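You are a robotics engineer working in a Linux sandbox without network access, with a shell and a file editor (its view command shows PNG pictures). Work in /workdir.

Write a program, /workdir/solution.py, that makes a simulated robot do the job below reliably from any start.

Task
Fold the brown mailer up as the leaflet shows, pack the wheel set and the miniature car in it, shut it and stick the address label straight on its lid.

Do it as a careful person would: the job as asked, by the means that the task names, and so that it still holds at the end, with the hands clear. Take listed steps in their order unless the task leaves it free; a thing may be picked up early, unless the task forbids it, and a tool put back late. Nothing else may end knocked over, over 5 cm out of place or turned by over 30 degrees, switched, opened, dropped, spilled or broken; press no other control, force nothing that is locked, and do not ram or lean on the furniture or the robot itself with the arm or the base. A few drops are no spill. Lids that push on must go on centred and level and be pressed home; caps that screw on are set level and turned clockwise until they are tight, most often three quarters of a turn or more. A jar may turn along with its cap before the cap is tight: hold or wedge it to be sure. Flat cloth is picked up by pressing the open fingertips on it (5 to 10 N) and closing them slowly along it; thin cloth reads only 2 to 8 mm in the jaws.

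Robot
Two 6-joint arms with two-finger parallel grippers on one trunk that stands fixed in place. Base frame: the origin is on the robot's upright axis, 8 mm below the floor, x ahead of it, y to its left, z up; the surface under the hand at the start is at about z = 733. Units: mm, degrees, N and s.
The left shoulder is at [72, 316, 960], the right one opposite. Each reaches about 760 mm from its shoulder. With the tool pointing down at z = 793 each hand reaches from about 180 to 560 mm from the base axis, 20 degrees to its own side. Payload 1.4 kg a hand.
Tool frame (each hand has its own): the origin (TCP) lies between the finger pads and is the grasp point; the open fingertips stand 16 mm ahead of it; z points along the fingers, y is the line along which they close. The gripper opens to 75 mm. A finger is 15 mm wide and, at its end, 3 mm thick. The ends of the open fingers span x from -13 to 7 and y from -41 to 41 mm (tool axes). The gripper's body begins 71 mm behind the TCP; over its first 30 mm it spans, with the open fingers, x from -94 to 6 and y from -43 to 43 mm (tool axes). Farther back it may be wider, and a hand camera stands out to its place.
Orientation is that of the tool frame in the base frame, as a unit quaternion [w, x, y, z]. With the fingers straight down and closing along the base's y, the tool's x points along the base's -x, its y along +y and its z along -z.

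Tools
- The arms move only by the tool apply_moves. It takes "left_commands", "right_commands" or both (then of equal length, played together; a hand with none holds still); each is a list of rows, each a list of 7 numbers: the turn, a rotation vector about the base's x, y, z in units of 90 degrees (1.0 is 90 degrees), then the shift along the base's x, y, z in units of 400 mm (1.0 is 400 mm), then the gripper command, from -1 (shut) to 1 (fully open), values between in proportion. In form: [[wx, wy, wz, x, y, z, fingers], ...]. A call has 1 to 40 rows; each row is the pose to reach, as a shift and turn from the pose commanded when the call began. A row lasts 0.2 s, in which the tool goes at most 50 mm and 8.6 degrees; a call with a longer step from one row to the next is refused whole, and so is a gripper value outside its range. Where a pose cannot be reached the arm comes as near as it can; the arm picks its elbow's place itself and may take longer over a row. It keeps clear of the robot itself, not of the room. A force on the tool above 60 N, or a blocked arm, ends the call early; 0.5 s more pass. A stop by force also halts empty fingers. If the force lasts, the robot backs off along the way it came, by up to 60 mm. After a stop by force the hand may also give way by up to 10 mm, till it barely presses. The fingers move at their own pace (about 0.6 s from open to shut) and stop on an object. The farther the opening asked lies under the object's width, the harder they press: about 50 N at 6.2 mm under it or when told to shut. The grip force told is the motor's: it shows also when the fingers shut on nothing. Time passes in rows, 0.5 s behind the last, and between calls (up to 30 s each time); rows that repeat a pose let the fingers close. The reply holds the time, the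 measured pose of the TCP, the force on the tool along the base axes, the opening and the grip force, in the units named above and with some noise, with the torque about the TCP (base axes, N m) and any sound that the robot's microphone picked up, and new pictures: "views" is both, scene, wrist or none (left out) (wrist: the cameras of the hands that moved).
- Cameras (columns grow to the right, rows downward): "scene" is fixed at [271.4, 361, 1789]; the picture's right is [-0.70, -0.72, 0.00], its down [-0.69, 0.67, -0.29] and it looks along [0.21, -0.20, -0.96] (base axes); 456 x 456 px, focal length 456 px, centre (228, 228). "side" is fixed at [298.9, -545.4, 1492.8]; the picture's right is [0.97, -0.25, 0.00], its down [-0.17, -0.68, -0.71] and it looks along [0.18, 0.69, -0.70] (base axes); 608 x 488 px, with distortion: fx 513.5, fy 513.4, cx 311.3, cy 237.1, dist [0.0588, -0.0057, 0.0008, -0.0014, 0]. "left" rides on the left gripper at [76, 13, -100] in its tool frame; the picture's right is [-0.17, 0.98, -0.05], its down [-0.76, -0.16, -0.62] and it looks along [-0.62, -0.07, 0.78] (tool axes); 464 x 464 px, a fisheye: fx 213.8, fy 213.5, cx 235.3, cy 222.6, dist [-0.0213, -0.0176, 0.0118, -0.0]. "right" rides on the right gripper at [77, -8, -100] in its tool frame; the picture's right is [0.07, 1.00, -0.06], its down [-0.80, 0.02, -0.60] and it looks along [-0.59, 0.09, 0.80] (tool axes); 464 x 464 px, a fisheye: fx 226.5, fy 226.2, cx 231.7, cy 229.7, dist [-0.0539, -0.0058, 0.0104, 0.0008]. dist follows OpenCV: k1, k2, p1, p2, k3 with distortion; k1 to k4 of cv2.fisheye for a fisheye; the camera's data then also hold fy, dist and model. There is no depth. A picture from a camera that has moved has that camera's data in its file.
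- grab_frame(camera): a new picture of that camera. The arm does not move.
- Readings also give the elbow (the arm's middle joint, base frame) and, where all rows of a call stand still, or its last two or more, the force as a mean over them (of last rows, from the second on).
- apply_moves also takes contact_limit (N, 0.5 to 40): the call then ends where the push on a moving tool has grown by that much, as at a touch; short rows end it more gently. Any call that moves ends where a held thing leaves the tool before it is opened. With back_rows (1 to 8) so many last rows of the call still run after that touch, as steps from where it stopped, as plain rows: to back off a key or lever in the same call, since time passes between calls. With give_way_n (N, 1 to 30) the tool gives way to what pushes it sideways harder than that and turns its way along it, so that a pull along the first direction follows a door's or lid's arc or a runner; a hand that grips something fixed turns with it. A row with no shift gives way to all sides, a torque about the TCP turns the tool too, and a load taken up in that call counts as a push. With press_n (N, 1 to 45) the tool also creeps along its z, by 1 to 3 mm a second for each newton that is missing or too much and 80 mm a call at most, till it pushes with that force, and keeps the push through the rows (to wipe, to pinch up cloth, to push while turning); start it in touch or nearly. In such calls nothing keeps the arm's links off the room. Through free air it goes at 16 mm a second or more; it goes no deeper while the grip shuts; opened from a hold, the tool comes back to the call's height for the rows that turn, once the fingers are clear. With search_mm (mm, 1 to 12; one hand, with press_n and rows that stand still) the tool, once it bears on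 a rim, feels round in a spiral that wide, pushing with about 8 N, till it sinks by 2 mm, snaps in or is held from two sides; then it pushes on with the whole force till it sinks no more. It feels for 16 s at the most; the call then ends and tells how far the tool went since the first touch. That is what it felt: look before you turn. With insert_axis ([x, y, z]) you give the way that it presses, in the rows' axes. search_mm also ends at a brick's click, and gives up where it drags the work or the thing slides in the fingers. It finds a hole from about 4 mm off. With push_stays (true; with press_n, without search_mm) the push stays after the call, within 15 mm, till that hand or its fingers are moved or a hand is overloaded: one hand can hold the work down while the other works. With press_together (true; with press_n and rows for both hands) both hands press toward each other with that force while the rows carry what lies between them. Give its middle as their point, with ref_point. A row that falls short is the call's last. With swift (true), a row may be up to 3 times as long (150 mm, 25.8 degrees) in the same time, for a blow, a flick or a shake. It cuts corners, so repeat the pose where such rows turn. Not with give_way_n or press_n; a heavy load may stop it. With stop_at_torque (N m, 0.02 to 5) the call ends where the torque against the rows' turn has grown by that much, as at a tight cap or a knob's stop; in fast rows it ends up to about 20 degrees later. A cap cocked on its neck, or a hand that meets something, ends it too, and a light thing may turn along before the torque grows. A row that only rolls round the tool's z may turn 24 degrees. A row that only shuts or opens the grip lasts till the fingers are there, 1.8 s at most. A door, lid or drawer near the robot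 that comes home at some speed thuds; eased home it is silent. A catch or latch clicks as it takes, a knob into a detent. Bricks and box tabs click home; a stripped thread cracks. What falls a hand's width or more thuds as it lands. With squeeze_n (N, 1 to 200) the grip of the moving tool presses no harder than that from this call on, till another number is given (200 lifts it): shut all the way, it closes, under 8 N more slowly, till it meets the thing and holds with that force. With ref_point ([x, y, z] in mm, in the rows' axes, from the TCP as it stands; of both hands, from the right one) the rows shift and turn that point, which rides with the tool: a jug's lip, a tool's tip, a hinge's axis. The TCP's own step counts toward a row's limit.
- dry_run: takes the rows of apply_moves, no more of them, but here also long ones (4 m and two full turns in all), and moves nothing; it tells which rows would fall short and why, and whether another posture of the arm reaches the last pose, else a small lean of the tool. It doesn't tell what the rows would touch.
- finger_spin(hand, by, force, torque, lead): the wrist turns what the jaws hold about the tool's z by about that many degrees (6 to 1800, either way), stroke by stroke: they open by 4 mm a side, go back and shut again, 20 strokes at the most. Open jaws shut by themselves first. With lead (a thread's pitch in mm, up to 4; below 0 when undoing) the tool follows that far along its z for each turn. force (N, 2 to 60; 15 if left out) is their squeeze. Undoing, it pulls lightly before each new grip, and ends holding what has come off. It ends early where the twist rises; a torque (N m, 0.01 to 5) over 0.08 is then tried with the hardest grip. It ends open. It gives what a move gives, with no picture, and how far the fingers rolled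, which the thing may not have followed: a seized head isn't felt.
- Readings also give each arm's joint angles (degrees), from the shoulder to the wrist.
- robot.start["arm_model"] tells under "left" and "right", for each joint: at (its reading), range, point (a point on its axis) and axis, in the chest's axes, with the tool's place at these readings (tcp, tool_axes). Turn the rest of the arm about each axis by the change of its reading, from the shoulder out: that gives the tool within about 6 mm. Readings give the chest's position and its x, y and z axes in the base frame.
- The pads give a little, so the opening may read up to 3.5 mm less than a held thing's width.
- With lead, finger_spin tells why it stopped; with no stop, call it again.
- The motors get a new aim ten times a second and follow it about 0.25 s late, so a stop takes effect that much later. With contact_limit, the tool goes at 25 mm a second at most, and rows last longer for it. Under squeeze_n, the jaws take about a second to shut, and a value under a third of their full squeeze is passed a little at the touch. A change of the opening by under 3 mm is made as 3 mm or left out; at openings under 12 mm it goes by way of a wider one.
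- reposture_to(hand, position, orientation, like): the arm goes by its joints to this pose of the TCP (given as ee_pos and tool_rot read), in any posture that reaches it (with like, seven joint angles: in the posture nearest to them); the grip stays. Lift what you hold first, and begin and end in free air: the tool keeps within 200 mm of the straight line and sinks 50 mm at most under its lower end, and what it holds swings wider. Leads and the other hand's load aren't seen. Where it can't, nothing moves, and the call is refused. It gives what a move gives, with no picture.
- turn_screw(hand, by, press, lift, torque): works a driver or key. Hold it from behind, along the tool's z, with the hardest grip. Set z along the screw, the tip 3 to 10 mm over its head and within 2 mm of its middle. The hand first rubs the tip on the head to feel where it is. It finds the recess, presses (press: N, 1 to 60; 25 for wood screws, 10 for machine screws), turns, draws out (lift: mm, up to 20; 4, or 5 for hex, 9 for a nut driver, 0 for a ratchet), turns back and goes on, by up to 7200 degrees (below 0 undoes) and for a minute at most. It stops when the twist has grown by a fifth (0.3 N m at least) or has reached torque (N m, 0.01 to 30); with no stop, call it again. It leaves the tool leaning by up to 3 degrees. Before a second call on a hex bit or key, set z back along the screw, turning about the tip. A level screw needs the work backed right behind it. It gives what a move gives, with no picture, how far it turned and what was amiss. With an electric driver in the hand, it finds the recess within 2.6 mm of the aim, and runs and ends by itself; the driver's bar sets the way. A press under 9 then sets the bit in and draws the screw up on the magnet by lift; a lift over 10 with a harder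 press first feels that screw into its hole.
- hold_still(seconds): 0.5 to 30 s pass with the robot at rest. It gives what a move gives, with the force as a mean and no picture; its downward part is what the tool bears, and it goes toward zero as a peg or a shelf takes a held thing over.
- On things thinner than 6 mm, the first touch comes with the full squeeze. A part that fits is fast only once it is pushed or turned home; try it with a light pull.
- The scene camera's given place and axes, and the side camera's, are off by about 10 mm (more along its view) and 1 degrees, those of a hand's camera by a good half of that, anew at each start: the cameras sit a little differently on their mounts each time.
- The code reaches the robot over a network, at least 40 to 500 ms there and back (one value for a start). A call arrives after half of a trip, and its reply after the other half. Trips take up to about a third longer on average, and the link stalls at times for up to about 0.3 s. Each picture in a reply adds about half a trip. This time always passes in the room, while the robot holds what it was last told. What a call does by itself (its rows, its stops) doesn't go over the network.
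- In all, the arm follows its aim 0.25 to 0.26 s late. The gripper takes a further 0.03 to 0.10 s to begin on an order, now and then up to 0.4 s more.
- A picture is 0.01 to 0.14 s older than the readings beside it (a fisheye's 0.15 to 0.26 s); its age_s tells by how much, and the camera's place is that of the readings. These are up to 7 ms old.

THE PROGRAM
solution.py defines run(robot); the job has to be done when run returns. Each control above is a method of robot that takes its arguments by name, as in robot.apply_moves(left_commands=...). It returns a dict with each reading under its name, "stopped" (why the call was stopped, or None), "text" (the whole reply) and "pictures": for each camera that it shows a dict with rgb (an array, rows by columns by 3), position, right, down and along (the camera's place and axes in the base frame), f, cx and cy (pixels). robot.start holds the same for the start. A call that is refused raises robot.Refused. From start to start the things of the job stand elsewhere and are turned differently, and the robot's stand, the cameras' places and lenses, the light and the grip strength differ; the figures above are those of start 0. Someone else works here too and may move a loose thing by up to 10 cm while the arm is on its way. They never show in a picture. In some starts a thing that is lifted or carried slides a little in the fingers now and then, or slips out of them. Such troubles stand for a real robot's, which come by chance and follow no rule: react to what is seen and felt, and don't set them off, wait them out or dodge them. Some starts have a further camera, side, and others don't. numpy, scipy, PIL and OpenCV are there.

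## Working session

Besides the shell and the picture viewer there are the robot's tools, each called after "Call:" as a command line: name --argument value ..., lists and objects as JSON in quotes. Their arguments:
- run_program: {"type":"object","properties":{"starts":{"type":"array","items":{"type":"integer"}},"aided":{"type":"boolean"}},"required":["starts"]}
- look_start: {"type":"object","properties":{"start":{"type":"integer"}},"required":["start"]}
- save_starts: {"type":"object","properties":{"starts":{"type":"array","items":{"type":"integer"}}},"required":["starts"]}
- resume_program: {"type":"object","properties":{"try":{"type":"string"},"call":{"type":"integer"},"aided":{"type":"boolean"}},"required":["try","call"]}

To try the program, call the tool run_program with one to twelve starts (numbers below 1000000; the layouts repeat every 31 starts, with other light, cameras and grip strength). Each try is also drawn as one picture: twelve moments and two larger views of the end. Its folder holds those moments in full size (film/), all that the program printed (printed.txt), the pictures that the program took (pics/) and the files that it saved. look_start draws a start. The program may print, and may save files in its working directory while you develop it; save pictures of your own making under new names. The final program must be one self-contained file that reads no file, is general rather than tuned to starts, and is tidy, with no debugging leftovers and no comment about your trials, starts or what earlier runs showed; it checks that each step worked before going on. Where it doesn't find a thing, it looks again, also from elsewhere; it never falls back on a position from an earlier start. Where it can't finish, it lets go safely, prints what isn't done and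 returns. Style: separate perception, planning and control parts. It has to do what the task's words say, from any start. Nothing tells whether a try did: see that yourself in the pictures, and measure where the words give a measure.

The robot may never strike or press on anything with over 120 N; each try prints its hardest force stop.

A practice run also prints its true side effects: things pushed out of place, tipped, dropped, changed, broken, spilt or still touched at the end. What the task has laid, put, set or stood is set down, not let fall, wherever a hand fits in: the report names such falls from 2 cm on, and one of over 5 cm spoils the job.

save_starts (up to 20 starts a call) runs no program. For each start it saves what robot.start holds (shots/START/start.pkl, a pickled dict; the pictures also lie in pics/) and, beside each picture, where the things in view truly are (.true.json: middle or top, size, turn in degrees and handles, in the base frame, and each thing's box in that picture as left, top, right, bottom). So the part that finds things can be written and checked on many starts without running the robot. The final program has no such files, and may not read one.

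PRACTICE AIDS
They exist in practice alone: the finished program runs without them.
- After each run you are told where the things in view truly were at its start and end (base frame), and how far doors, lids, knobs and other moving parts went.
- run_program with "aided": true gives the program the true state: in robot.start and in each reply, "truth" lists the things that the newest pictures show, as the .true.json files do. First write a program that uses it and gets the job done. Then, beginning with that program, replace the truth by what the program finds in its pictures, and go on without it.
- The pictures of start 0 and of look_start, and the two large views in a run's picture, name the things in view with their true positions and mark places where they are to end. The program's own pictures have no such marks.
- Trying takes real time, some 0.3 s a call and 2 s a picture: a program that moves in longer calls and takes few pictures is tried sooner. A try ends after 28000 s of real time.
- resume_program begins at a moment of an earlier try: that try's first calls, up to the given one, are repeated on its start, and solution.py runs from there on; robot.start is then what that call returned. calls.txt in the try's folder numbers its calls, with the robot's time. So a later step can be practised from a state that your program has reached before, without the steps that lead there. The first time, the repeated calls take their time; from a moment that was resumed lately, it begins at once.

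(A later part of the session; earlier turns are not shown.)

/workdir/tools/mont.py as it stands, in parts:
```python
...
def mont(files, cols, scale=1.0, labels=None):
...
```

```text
truly, parts that move: brown mailer left wall top turns from 90 (shut) to 0 (open) degrees: 0 at the start, 0 to 91.4 on the way, 88.7 at the end; brown mailer left inner wall turns from 90 (shut) to 0 (open) degrees: 0 at the start, 0 to 132.1 on the way, 90.6 at the end; brown mailer left outer wall turns from 90 (shut) to 0 (open) degrees: -0 at the start, -1.5 to 90.7 on the way, 89.6 at the end; brown mailer left back ear turns from 90 (shut) to 0 (open) degrees: 0 at the start, -53.8 to 165.4 on the way, 89.5 at the end; brown mailer left front ear turns from 90 (shut) to 0 (open) degrees: -0 at the start, -73.7 to 172 on the way, 89.5 at the end; brown mailer tuck flap turns from 90 (shut) to 0 (open) degrees: -0 at the start, -56.4 to 120.7 on the way, 88.2 at the end; brown mailer left lid wing turns from 90 (shut) to 0 (open) degrees: 0 at the start, -7.5 to 161.4 on the way, 93.9 at the end; brown mailer lid turns from 90 (shut) to 0 (open) degrees: -0 at the start, -23.6 to 91.5 on the way, 91.4 at the end

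start 328: the program ran to its end; ended at 1240 s after 500 calls; force stops 0; side effects: none; picture: runs/138_start328/film.png
truly, at the start (base frame, mm): brown mailer middle [426.0, 41.0, 731.0], turned -85.0 degrees; wheel set middle [647.0, 199.0, 738.0], turned -141.0 degrees; brown mailer inside top [430.0, 41.0, 733.0], turned -85.0 degrees; miniature car middle [641.0, 394.0, 740.0], turned 3.0 degrees; address label middle [585.0, -258.0, 805.0], turned -67.0 degrees; brown mailer left front ear middle [334.0, 142.0, 731.0], turned to -0.0 degrees (shut 90.0, open 0.0); brown mailer left wall top middle [414.0, 195.0, 731.0], turned to 0.0 degrees (shut 90.0, open 0.0); brown mailer left inner wall middle [411.0, 229.0, 731.0], turned to 0.0 degrees (shut 90.0, open 0.0); brown mailer left outer wall middle [417.0, 160.0, 731.0], turned to -0.0 degrees (shut 90.0, open 0.0); brown mailer right front ear middle [352.0, -74.0, 731.0], turned to -0.0 degrees (shut 90.0, open 0.0); brown mailer right outer wall middle [436.0, -79.0, 731.0], turned to -0.0 degrees (shut 90.0, open 0.0); brown mailer right wall top middle [439.0, -114.0, 731.0], turned to 0.0 degrees (shut 90.0, open 0.0); brown mailer front wall middle [342.0, 34.0, 731.0], turned to -0.0 degrees (shut 90.0, open 0.0); brown mailer left back ear middle [501.0, 156.0, 731.0], turned to 0.0 degrees (shut 90.0, open 0.0); brown mailer right inner wall middle [442.0, -148.0, 731.0], turned to 0.0 degrees (shut 90.0, open 0.0); brown mailer back wall middle [511.0, 48.0, 731.0], turned to -0.0 degrees (shut 90.0, open 0.0)
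truly, at the end (base frame, mm): brown mailer middle [405.0, 101.0, 731.0], turned -89.0 degrees; wheel set middle [403.0, 78.0, 741.0], turned -180.0 degrees; brown mailer inside top [409.0, 101.0, 733.0], turned -89.0 degrees; miniature car middle [403.0, 136.0, 743.0], turned 0.0 degrees; address label middle [405.0, 101.0, 794.0], turned -89.0 degrees; brown mailer left wall top middle [404.0, 186.0, 795.0], turned to 89.5 degrees (shut 90.0, open 0.0); brown mailer left front ear middle [374.0, 186.0, 762.0], turned to 89.5 degrees (shut 90.0, open 0.0); brown mailer left outer wall middle [404.0, 190.0, 763.0], turned to 89.6 degrees (shut 90.0, open 0.0); brown mailer left inner wall middle [404.0, 183.0, 764.0], turned to 89.9 degrees (shut 90.0, open 0.0); brown mailer left lid wing middle [406.0, 177.0, 769.0], turned to 94.1 degrees (shut 90.0, open 0.0); brown mailer left back ear middle [434.0, 187.0, 761.0], turned to 89.5 degrees (shut 90.0, open 0.0); crate cover middle [142.0, 905.0, 809.0], its own corners [[-107.0, 595.0, 810.0], [392.0, 613.0, 809.0], [390.0, 1212.0, 809.0], [-109.0, 1195.0, 809.0]], 100% lying open
truly, parts that move: brown mailer left front ear turns from 90 (shut) to 0 (open) degrees: -0 at the start, -75.2 to 172 on the way, 89.5 at the end; brown mailer left wall top turns from 90 (shut) to 0 (open) degrees: 0 at the start, 0 to 95.6 on the way, 89.5 at the end; brown mailer left inner wall turns from 90 (shut) to 0 (open) degrees: 0 at the start, 0 to 109.8 on the way, 89.9 at the end; brown mailer left outer wall turns from 90 (shut) to 0 (open) degrees: -0 at the start, -0.1 to 90.7 on the way, 89.6 at the end; brown mailer right front ear turns from 90 (shut) to 0 (open) degrees: -0 at the start, -74.3 to 172 on the way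, 89.7 at the end; brown mailer right outer wall turns from 90 (shut) to 0 (open) degrees: -0 at the start, -0.1 to 90.6 on the way, 89.6 at the end; brown mailer right wall top turns from 90 (shut) to 0 (open) degrees: 0 at the start, 0 to 90.9 on the way, 89.4 at the end; brown mailer front wall turns from 90 (shut) to 0 (open) degrees: -0 at the start, -0 to 160.2 on the way, 89.3 at the end

start 329: the program ran to its end; ended at 1396 s after 513 calls; force stops 0; side effects: none; picture: runs/138_start329/film.png
truly, at the start (base frame, mm): brown mailer middle [366.0, -92.0, 732.0], turned -75.0 degrees; wheel set middle [377.0, 192.0, 740.0], turned -88.0 degrees; brown mailer inside top [370.0, -90.0, 734.0], turned -75.0 degrees; miniature car middle [277.0, 224.0, 740.0], turned 96.0 degrees; address label middle [364.0, -383.0, 806.0], turned -122.0 degrees; brown mailer left inner wall middle [317.0, 91.0, 732.0], turned to 0.0 degrees (shut 90.0, open 0.0); brown mailer left wall top middle [326.0, 58.0, 732.0], turned to 0.0 degrees (shut 90.0, open 0.0); brown mailer left outer wall middle [335.0, 24.0, 732.0], turned to -0.0 degrees (shut 90.0, open 0.0); brown mailer right outer wall middle [398.0, -207.0, 732.0], turned to -0.0 degrees (shut 90.0, open 0.0); brown mailer right front ear middle [314.0, -218.0, 732.0], turned to -0.0 degrees (shut 90.0, open 0.0); brown mailer front wall middle [285.0, -114.0, 732.0], turned to 0.0 degrees (shut 90.0, open 0.0); brown mailer right wall top middle [407.0, -241.0, 732.0], turned to 0.0 degrees (shut 90.0, open 0.0); brown mailer left back ear middle [418.0, 35.0, 732.0], turned to 0.0 degrees (shut 90.0, open 0.0); brown mailer left front ear middle [257.0, -9.0, 732.0], turned to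 -0.0 degrees (shut 90.0, open 0.0); brown mailer right back ear middle [476.0, -174.0, 732.0], turned to 0.0 degrees (shut 90.0, open 0.0); brown mailer right inner wall middle [416.0, -274.0, 732.0], turned to 0.0 degrees (shut 90.0, open 0.0)
truly, at the end (base frame, mm): brown mailer middle [406.0, 85.0, 732.0], turned -92.0 degrees; wheel set middle [401.0, 63.0, 743.0], turned -3.0 degrees; brown mailer inside top [410.0, 85.0, 734.0], turned -92.0 degrees; miniature car middle [400.0, 120.0, 743.0], turned 177.0 degrees; address label middle [403.0, 86.0, 794.0], turned -91.0 degrees; lemon jelly jar middle [244.0, -680.0, 763.0], turned -117.0 degrees; label feeder middle [400.0, -405.0, 768.0], turned -122.0 degrees; grape jelly jar middle [377.0, -651.0, 763.0], turned -81.0 degrees; cherry jelly jar middle [302.0, -799.0, 763.0], turned -94.0 degrees; jelly jar lid middle [466.0, -708.0, 737.0], turned -123.0 degrees; mint jelly jar middle [392.0, -800.0, 763.0], turned -43.0 degrees; brown mailer left wall top middle [408.0, 170.0, 795.0], turned to 89.4 degrees (shut 90.0, open 0.0); brown mailer left front ear middle [378.0, 171.0, 763.0], turned to 89.5 degrees (shut 90.0, open 0.0); crate cover middle [16.0, 817.0, 809.0], its own corners [[-241.0, 515.0, 811.0], [259.0, 518.0, 809.0], [274.0, 1118.0, 809.0], [-226.0, 1115.0, 810.0]], 100% lying open; brown mailer left outer wall middle [408.0, 174.0, 764.0], turned to 89.6 degrees (shut 90.0, open 0.0); brown mailer left inner wall middle [408.0, 166.0, 764.0], turned to 89.9 degrees (shut 90.0, open 0.0)
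truly, parts that move: brown mailer left inner wall turns from 90 (shut) to 0 (open) degrees: 0 at the start, -0.1 to 108.9 on the way, 89.9 at the end; brown mailer left wall top turns from 90 (shut) to 0 (open) degrees: 0 at the start, 0 to 97.9 on the way, 89.4 at the end; brown mailer left outer wall turns from 90 (shut) to 0 (open) degrees: -0 at the start, -0.2 to 90.7 on the way, 89.6 at the end; brown mailer right outer wall turns from 90 (shut) to 0 (open) degrees: -0 at the start, -0.1 to 90.6 on the way, 89.6 at the end; brown mailer right front ear turns from 90 (shut) to 0 (open) degrees: -0 at the start, -68.8 to 171.9 on the way, 89.8 at the end; brown mailer front wall turns from 90 (shut) to 0 (open) degrees: 0 at the start, 0 to 159.2 on the way, 89.2 at the end; brown mailer right wall top turns from 90 (shut) to 0 (open) degrees: 0 at the start, 0 to 98.1 on the way, 93.2 at the end; brown mailer left back ear turns from 90 (shut) to 0 (open) degrees: 0 at the start, -55.8 to 167.7 on the way, 89.5 at the end
```

```bash
cd /workdir; md5sum solution.py runs/138_start{342,329}/solution.py; grep -c "truth\|open(\|pickle" solution.py; for d in runs/138_*; do [ -s $d/printed.txt ] && echo "$d: $(cut -c1-110 $d/printed.txt)"; done; python3 - <<'E'
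import sys,glob,cv2
sys.path.insert(0,'tools'); from mont import mont
ds=sorted(glob.glob('runs/138_*')); ims=[cv2.imread(sorted(glob.glob(d+'/pics/*_left.png'))[-1])[0:250,100:370] for d in ds]
cv2.imwrite('v/end138.png',mont(ims,6,0.85,[d[-3:] for d in ds]))
E
```

```text
bf6332f2a662aa18b4fb5cf2aaec4165  solution.py
bf6332f2a662aa18b4fb5cf2aaec4165  runs/138_start342/solution.py
bf6332f2a662aa18b4fb5cf2aaec4165  runs/138_start329/solution.py
0
runs/138_start320: Backing off: stopped in row 7 (right hand): the force on the tool passed its limit at 60 N (the readings are f
```

View /workdir/v/end138.png

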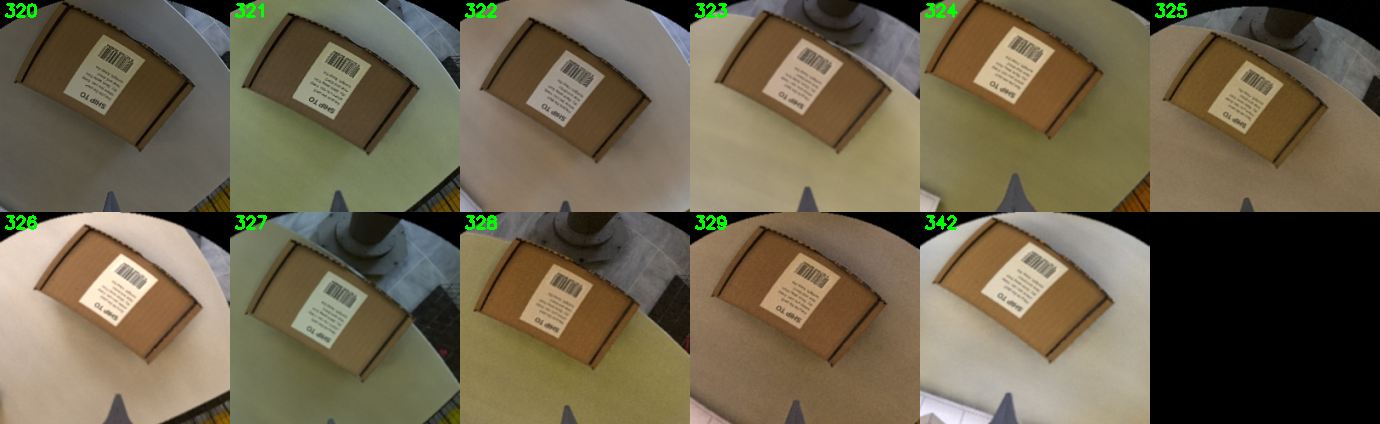

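View /workdir/runs/138_start320/film.png

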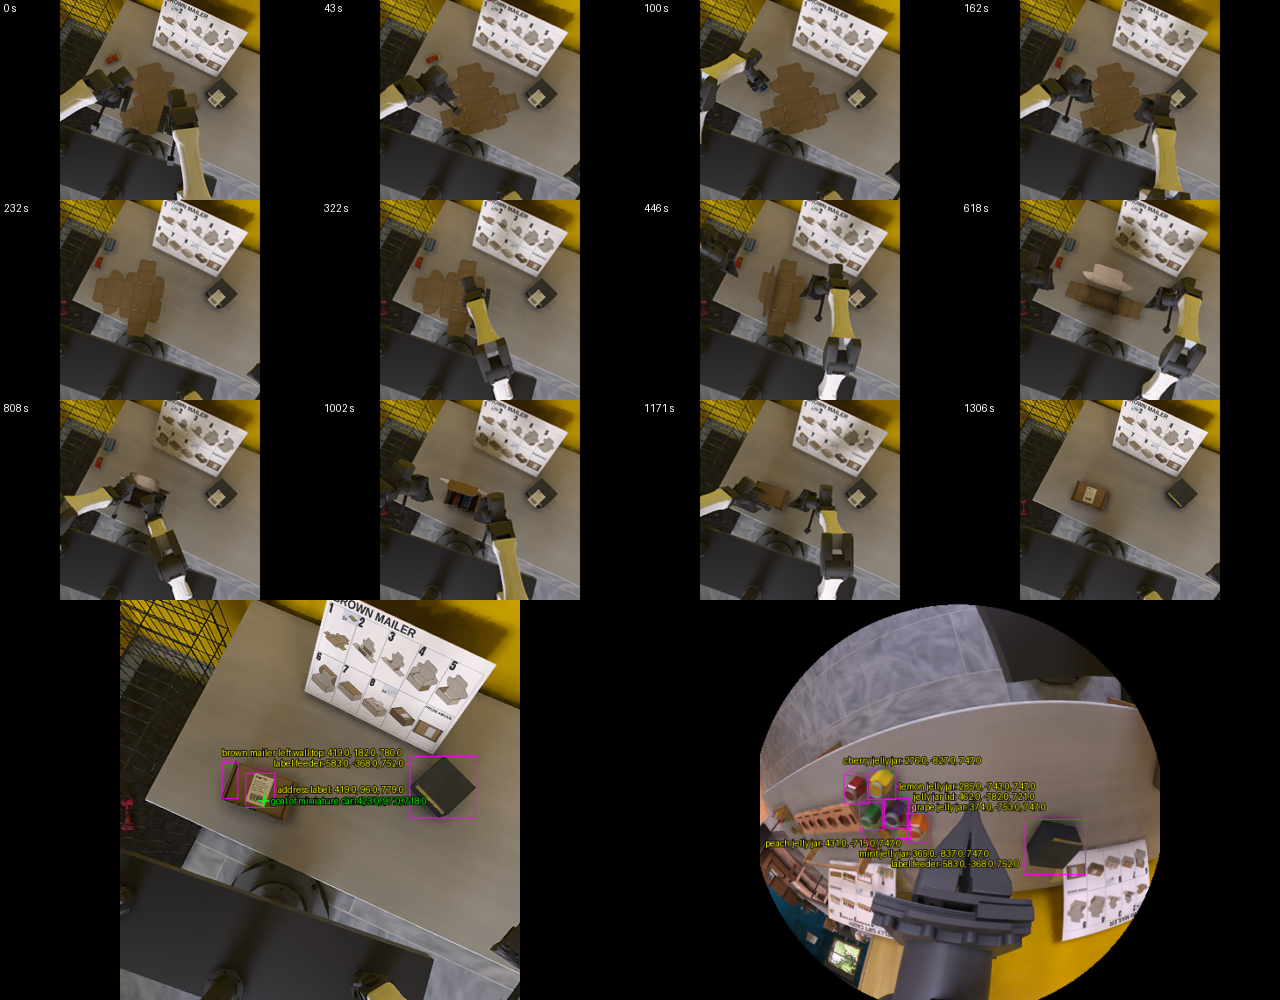

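```bash
cd /workdir && md5sum solution.py && wc solution.py && ls -lt | head -40 && grep -n "open(\|truth\|pickle\|imwrite\|np.save\|np.load" solution.py
```

```text
bf6332f2a662aa18b4fb5cf2aaec4165  solution.py
  2553  15751 134136 solution.py
total 280
drwxr-xr-x   2 agent agent   4096 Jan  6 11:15 v
drwxr-xr-x 284 agent agent  12288 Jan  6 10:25 runs
drwxr-xr-x   2 agent agent   4096 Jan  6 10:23 src_138
-rw-r--r--   1 agent agent 134136 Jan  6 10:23 solution.py
drwxr-xr-x   2 agent agent   4096 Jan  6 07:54 exp
drwxr-xr-x   2 agent agent   4096 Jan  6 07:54 src_135
drwxr-xr-x   2 agent agent   4096 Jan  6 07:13 src_133
drwxr-xr-x   2 agent agent   4096 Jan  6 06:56 tools
drwxr-xr-x   2 agent agent   4096 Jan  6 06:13 src_131
drwxr-xr-x   2 agent agent   4096 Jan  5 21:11 src_126
drwxr-xr-x   2 agent agent   4096 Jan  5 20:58 src
drwxr-xr-x   2 agent agent   4096 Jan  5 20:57 src_120
drwxr-xr-x   2 agent agent   4096 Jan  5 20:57 src_118
drwxr-xr-x   2 agent agent   4096 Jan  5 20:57 src_116
drwxr-xr-x   2 agent agent   4096 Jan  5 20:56 src_114
drwxr-xr-x   2 agent agent   4096 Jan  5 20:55 src_107
drwxr-xr-x   2 agent agent   4096 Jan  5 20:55 src_096
drwxr-xr-x   2 agent agent   4096 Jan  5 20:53 src_079
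drwxr-xr-x   2 agent agent   4096 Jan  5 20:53 src_077
drwxr-xr-x   2 agent agent   4096 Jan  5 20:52 __pycache__
drwxr-xr-x   3 agent agent   4096 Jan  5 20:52 old
drwxr-xr-x  42 agent agent   4096 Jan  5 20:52 shots
drwxr-xr-x   2 agent agent   4096 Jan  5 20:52 pics
drwxr-xr-x   3 agent agent   4096 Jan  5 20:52 start0
-rwxr-xr-x   1 agent agent    119 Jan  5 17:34 final.sh
-rwxr-xr-x   1 agent agent    528 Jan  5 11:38 o.sh
-rw-r--r--   1 agent agent  16625 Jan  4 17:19 layouts.pkl
-rwxr-xr-x   1 agent agent     96 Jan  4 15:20 mk.sh
-rwxr-xr-x   1 agent agent     91 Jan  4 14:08 o2.sh
-rw-r--r--   1 agent agent   1720 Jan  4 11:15 cal_off.pkl
```

```bash
cd /workdir && grep -n "^def \|^class \|^    def \|^# " solution.py
```

```text
19:# =====================================================================================================
20:# Geometry
21:# =====================================================================================================
30:class Failure(Exception):
34:class Mishap(Exception):
38:def vec(*values):
42:def unit(v):
47:def cos(degrees):
51:def sin(degrees):
55:def bearing(v):
59:def wrap(degrees, period=360.0):
63:def turn(rotation_vector):
68:def turn_vector(matrix):
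72:class Pose:
75:    def __init__(self, p=(0, 0, 0), R=None):
79:    def __matmul__(self, other):
84:    def inverse(self):
87:    def shifted(self, by):
90:    def toward(self, other, share):
93:    def gap(self, other):
98:    def yaw(self):
102:def level_pose(x, y, z, yaw):
106:def level_grid(frame, half_x, half_y, step):
112:def box_distance(points, half_size):
118:def nudged(pose, change):
123:def difference(pose, other):
128:# =====================================================================================================
129:# Models: the arms
130:# =====================================================================================================
147:def arm_foot(hand):
151:def arm_chain(hand, q):
164:def arm_joints(hand, p, R):
183:def reserves(hand, p, R, offsets=0.0):
193:def gripper_hull(opening):
202:def gravity_torques(hand, q):
212:def push_torques(hand, q, point, force):
218:class ArmErrors:
227:    def __init__(self, hand, values=None):
234:    def joint_errors(self, load, heading):
237:    def true_tcp(self, q, heading, load=None):
242:    def true_joints(self, tip):
246:    def reserves(self, tip):
250:    def within_reach(self, tip):
267:# =====================================================================================================
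268:# Models: the mailer
270:# Its frame lies on the table under the middle of its floor: u along its length, v toward the lid, w up.
271:# =====================================================================================================
280:class Panel:
283:    def __init__(self, parent, outward, crease, outline):
291:    def fold(self, angle):
295:    def hides(self, points, eye):
302:def trace(corners, spacing=5.0):
314:def cut_panels():
315:    def whole(half):
346:def held_by_tabs(side):
350:class Mailer:
353:    def __init__(self, pose, angles=None):
356:    def folded(self, angles):
360:    def locked(self):
365:    def lid_lean(self):
370:    def panel_poses(self):
377:    def rims(self):
380:    def edges(self):
386:    def hides(self, points, eye):
390:# =====================================================================================================
391:# Models: the other things on the table
392:# =====================================================================================================
399:class Block:
402:    def __init__(self, pose, size):
405:    def distance(self, points):
408:    def footprint(self):
412:class Table:
415:    def __init__(self, pose, depth, feeder):
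419:    def crate(self):
423:    def margin(self, points):
428:    def clearance(self, points):
434:# =====================================================================================================
435:# Perception: pictures
436:# =====================================================================================================
438:class Posture:
441:    def __init__(self, data, hand):
445:    def camera_pose(self, errors):
449:class Picture:
452:    def __init__(self, data, hand):
462:    def field_of_view(self, opening):
471:    def project(self, points, pose=None):
477:    def at(self, image, points):
481:    def silhouette(self, rims):
489:def sample(image, pixels):
494:def ramp(values, zero, one):
498:class Palette:
501:    def __init__(self, picture, blank):
510:    def hues(self, picture):
515:    def card_and_ground(self, picture):
522:    def table_light(self, picture):
527:# =====================================================================================================
528:# Perception: the mailer's outline, and the arms' calibration on it
529:# =====================================================================================================
531:def best_match(image, template_at, yaws):
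542:def search_blank(picture, table_height):
552:    def template_at(yaw):
562:class EdgeMatches:
565:    def __init__(self, picture, card, ground, mailer, radius):
594:    def misses(self, edges, camera):
600:def refine(misses, values, spread, tolerance, rounds=3):
614:class Sighting:
619:    def __init__(self, picture, palette, blank):
633:class Calibration:
636:    def __init__(self):
640:    def add(self, place, sightings):
666:# =====================================================================================================
667:# Perception: the mailer as it is being folded
668:# =====================================================================================================
670:class View:
673:    def __init__(self, picture, palette):
681:class PanelMatches:
684:    def __init__(self, view, mailer, radius):
702:    def misses(self, edges, camera):
706:class MailerFit:
709:    def __init__(self, pictures, palettes, table, expected, ranges):
722:    def share_shown(self, mailer):
727:    def cover(self, mailer):
731:    def support(self, mailer):
734:    def search_poses(self, mailer):
743:    def search_angles(self, mailer):
749:    def adjust(self, start, stages, by_colour):
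768:    def fit(self, start, by_colour=True):
773:# =====================================================================================================
774:# Perception: the table, the label feeder and the goods
775:# =====================================================================================================
777:def top_view(pictures, palettes, grid):
787:def edge_strengths(view):
794:def first_edge(strengths, step):
801:def find_table(pictures, palettes, blank, feeder):
819:def rectangle(frame, size, half, step):
825:def search_feeder(pictures, palettes, near, radius):
833:    def template_at(yaw):
842:def fit_label(picture, guess):
851:    def across(trial, gap):
854:    def share_shown(trial):
866:def find_good(name, picture, palette, table, near, radius):
883:def good_sized_patches(mask, inner, grid, table_height):
895:def find_inside(name, picture, palette, mailer):
907:def red_in_shade(view):
914:def good_colour(name, tint, palette):
922:# =====================================================================================================
923:# Planning: poses and paths of the fingertips
924:# =====================================================================================================
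930:class Step:
933:    def __init__(self, pose, grip=None, push=(0, 0, 0), contact=(0, 0, 0)):
936:    def toward(self, other, share):
940:    def within(self, frame):
944:class Move:
951:    def __init__(self, hand, steps, speed=SLOW, rest=0, snap=False, firm=False, steered=0, **options):
956:def pointing(tip, camera, lean=(0, 0)):
962:def viewing(arm, target, distance, camera, lean):
964:    def ease(pose):
976:def resting(hand, table_height):
985:def calibration_views(arm, blank, views, distance):
993:# =====================================================================================================
994:# Planning: the folds, as moves in the mailer's frame
996:# The long walls are folded with the lid toward the left arm, all the rest with the lid away from the robot.
997:# A crease keeps about two thirds of a bend that is held for some seconds, so each panel is taken far past its place.
998:# =====================================================================================================
1006:def spring(stiffness, angle, radius):
1011:def beside_long_wall(hand):
1015:def beside_end(hand, distance=230):
1019:def hold_down(hand, spot, camera, lean, force, grip=0, height=40, level=0.0):
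1026:def prise(hand, panel, attempt=0):
1039:    def at(roll, grip, down=0.0, inward=0.0, out=0.0, up=0.0):
1057:def on_long_wall(outward, u, angle, radius, lean, push=1.0):
1064:def overfold(hand, u, sweep, effort):
1071:def take_flap():
1072:    def under(angle, grip, lean, radius=42):
1081:def swing_lid():
1083:    def at(angle, taut=1.0):
1094:def set_back_wall(effort):
1100:def set_front_wall(effort):
1110:def grip_front_wall(hand, u=45, w=36, lean=25, force=10):
1114:    def at(aside, v, up, forward):
1122:def grip_end_wall(hand):
1128:def fold_ear(hand, wall):
1132:    def at(angle, radius=38, push=1.0, up=0.0):
1144:def draw_walls_in(hand):
1146:    def at(angle, force=0.0, up=0.0):
1155:def on_end_wall(hand, out, w, lean, span=0.0, push=(0, 0), tilt=1.0):
1164:def astride_end_wall(hand, span=0.0, force=0.0, lean=0.0, up=0.0):
1171:def roll_end_wall(hand, lying):
1173:    def between(inner, outer, push=(0, 0)):
1191:def square_end_wall(hand):
1198:def squeeze_end_wall(hand):
1202:def ease_end_wall(hand, up):
1207:def loosen_on_end_wall(hand):
1211:def press_end_wall(hand, force):
1218:def leave_end_wall(hand):
1223:def flap_hinge(lid):
1227:def on_flap(turned, lid, grip=0.0, out=0.0):
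1232:def crease_flap(lid, flap):
1241:def raise_lid(start, flap):
1243:    def at(lid, ahead=0.0, up=0.0):
1251:def crease_wing(hand):
1255:    def at(angle, push=1.0, out=0.0, radius=41):
1267:def on_lid(lid, depth):
1273:def tuck_flap_in(start, flap_at_rest, bent=115):
1275:    def astride(lid, flap, radius, slack=0.0, down=2.8, up=0.0):
1290:def over_lid(lid, lean, force, span=OPEN):
1295:def press_lid():
1300:def leave_lid():
1317:# =====================================================================================================
1318:# Planning: the goods and the label
1319:# =====================================================================================================
1326:class Grasp:
1329:    def __init__(self, good, yaw, lean, roll=0.0, off_centre=0.0):
1337:def plan_grasp(arm, good, others, reserve, blocked):
1354:def straddle_good(grasp):
1358:def grip_good(grasp):
1362:def lower_good(path, goal):
1367:def leave_good(pose, width):
1375:def packing_pose(u, grasp):
1379:def way_into_box(start, inside):
1390:def rake(good):
1406:class Pinch:
1412:    def __init__(self, side, swing, tilt):
1418:    def label_at(v, w, tilt):
1421:    def at(self, v, w, tilt, grip=0.0):
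1425:    def peel(self):
1434:    def show(self):
1437:    def lay(self):
1441:    def leave(self):
1446:    def correct(self, seen):
1455:def plan_pinch(arm, label, places):
1457:    def lack(moves, frame):
1460:    def cost(pinch):
1466:def press_label(u, v, lean):
1467:    def at(w, force=0.0):
1478:# =====================================================================================================
1479:# Planning: where on the table each part of the work is done, and how the flat blank gets there
1480:# =====================================================================================================
1487:class Workload:
1492:    def __init__(self, moves, shapes, x, y, yaw):
1503:    def poses(hand, moves, place):
1514:    def cost(self, pose, table):
1523:def toll(lacks):
1527:def workloads(pinch):
1530:    def ears(hand):
1533:    def end_wall(hand):
1551:def plan_stations(loads, table):
1562:class Cage:
1565:    def __init__(self, left, right, risk):
1569:    def stance(hand, tips):
1577:    def step(self, hand, blank, w, gap=1.0, down=0.0):
1585:    def tolls(self, placed, table):
1599:def cages():
1605:def plan_strokes(start, goal, table):
1614:    def placed(point):
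1643:def plan_turn(mailer, goal, table):
1647:    def route(bulge, turned):
1651:    def cost(bulge, turned):
1659:def behind_the_lid(box):
1665:def plan_parking(arm, good, others, swept, table, grasp=None):
1679:# =====================================================================================================
1680:# Control
1681:# =====================================================================================================
1686:class Hand:
1689:    def __init__(self, name, reply):
1697:    def read(self, reply):
1704:    def halt(self, command):
1709:    def recalibrate(self, errors):
1715:    def aim(self):
1719:    def loaded_q(self):
1723:    def tip(self):
1726:    def halfway(self, start, goal):
1732:    def command_for(self, step, brief=False):
1750:class Arms:
1753:    def __init__(self, robot):
1757:    def __getitem__(self, name):
1760:    def move(self, paths, speed=BRISK, rest=0, snap=False, brief=False, **options):
1774:    def push_through(self, name, steps):
1786:    def steer_through(self, name, steps, checked):
1802:    def follow(self, origin, goals, views=None, carrying=False, **options):
1832:    def can_reach(self, name, pose):
1841:    def within_limits(origin, goals):
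1849:    def sample(self, paths, speed, rest):
1867:    def stretch(start, goal, speed):
1874:    def rows(origin, commands):
1881:    def take(self, reply):
1887:    def settle(self, name):
1898:# =====================================================================================================
1899:# The job: looking and moving
1900:# =====================================================================================================
1902:class Worker:
1905:    def __init__(self, robot):
1912:    def table_height(self):
1915:    def play(self, moves, frame=None):
1927:    def retire(self, *hands):
1930:    def let_go(self, hand, height=95, grip=None):
1937:    def take_hold(self, moves):
1944:    def release_hold(self, height=95):
1957:    def tries(complaint, count=3):
1962:    def guarded(self):
1970:    def come_clear(self):
1989:    def rise_clear(self, hand):
1994:    def look(self, views):
2003:    def picture(self, hand, reply=None):
2008:    def look_down_at(self, hand, target, distance, lean=15):
2012:    def inspect(self, hands, target, expected=None, spread=25):
2031:    def fit(self, pictures, expected, ranges):
2034:    def sight_blank(self, picture):
2045:    def find_blank(self):
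2052:    def calibrate(self, views, distance):
2075:    def locate_feeder(self, near):
2083:    def locate_label(self):
2094:    def sight_label(self, expected):
2105:    def locate_good(self, name):
2120:# =====================================================================================================
2121:# The job: its steps
2122:# =====================================================================================================
2124:class Job(Worker):
2125:    def __init__(self, robot):
2129:    def survey(self):
2145:    def plan(self):
2151:    def others(self, name):
2154:    def pick_up(self, name):
2177:    def carry(self, grasp, path, goal):
2194:    def swept(self, route=()):
2201:    def parked(self, name, swept, grasp=None):
2204:    def park(self, name, grasp, swept):
2210:    def clear_the_way(self, route):
2225:    def is_at(self, station, lenience):
2232:    def slide_blank(self):
2246:    def stroke(self, cage, route):
2276:    def prise_up(self, hand, panel, name, target, hold=None):
2287:    def prise_edges(self):
2292:    def fold_back_wall(self):
2312:    def fold_front_wall(self):
2321:    def bring_to(self, station, lenience=1.0):
2339:    def fold_ears(self, hand, station):
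2357:    def fold_right_ears(self):
2360:    def fold_left_ears(self):
2365:    def roll_left_wall(self):
2368:    def roll_right_wall(self):
2374:    def lock_end_wall(self, hand, hold):
2395:    def press_tabs_home(self, hand):
2407:    def pack(self):
2430:    def pack_good(self, name, u):
2438:    def crease_lid(self):
2457:    def shut(self):
2474:    def work_on_lid(self, moves):
2480:    def stick_label(self):
2490:    def peel_label(self):
2504:    def square_label(self, place):
2515:    def smooth_label(self):
2538:    def do(self, step):
2544:def run(robot):
```

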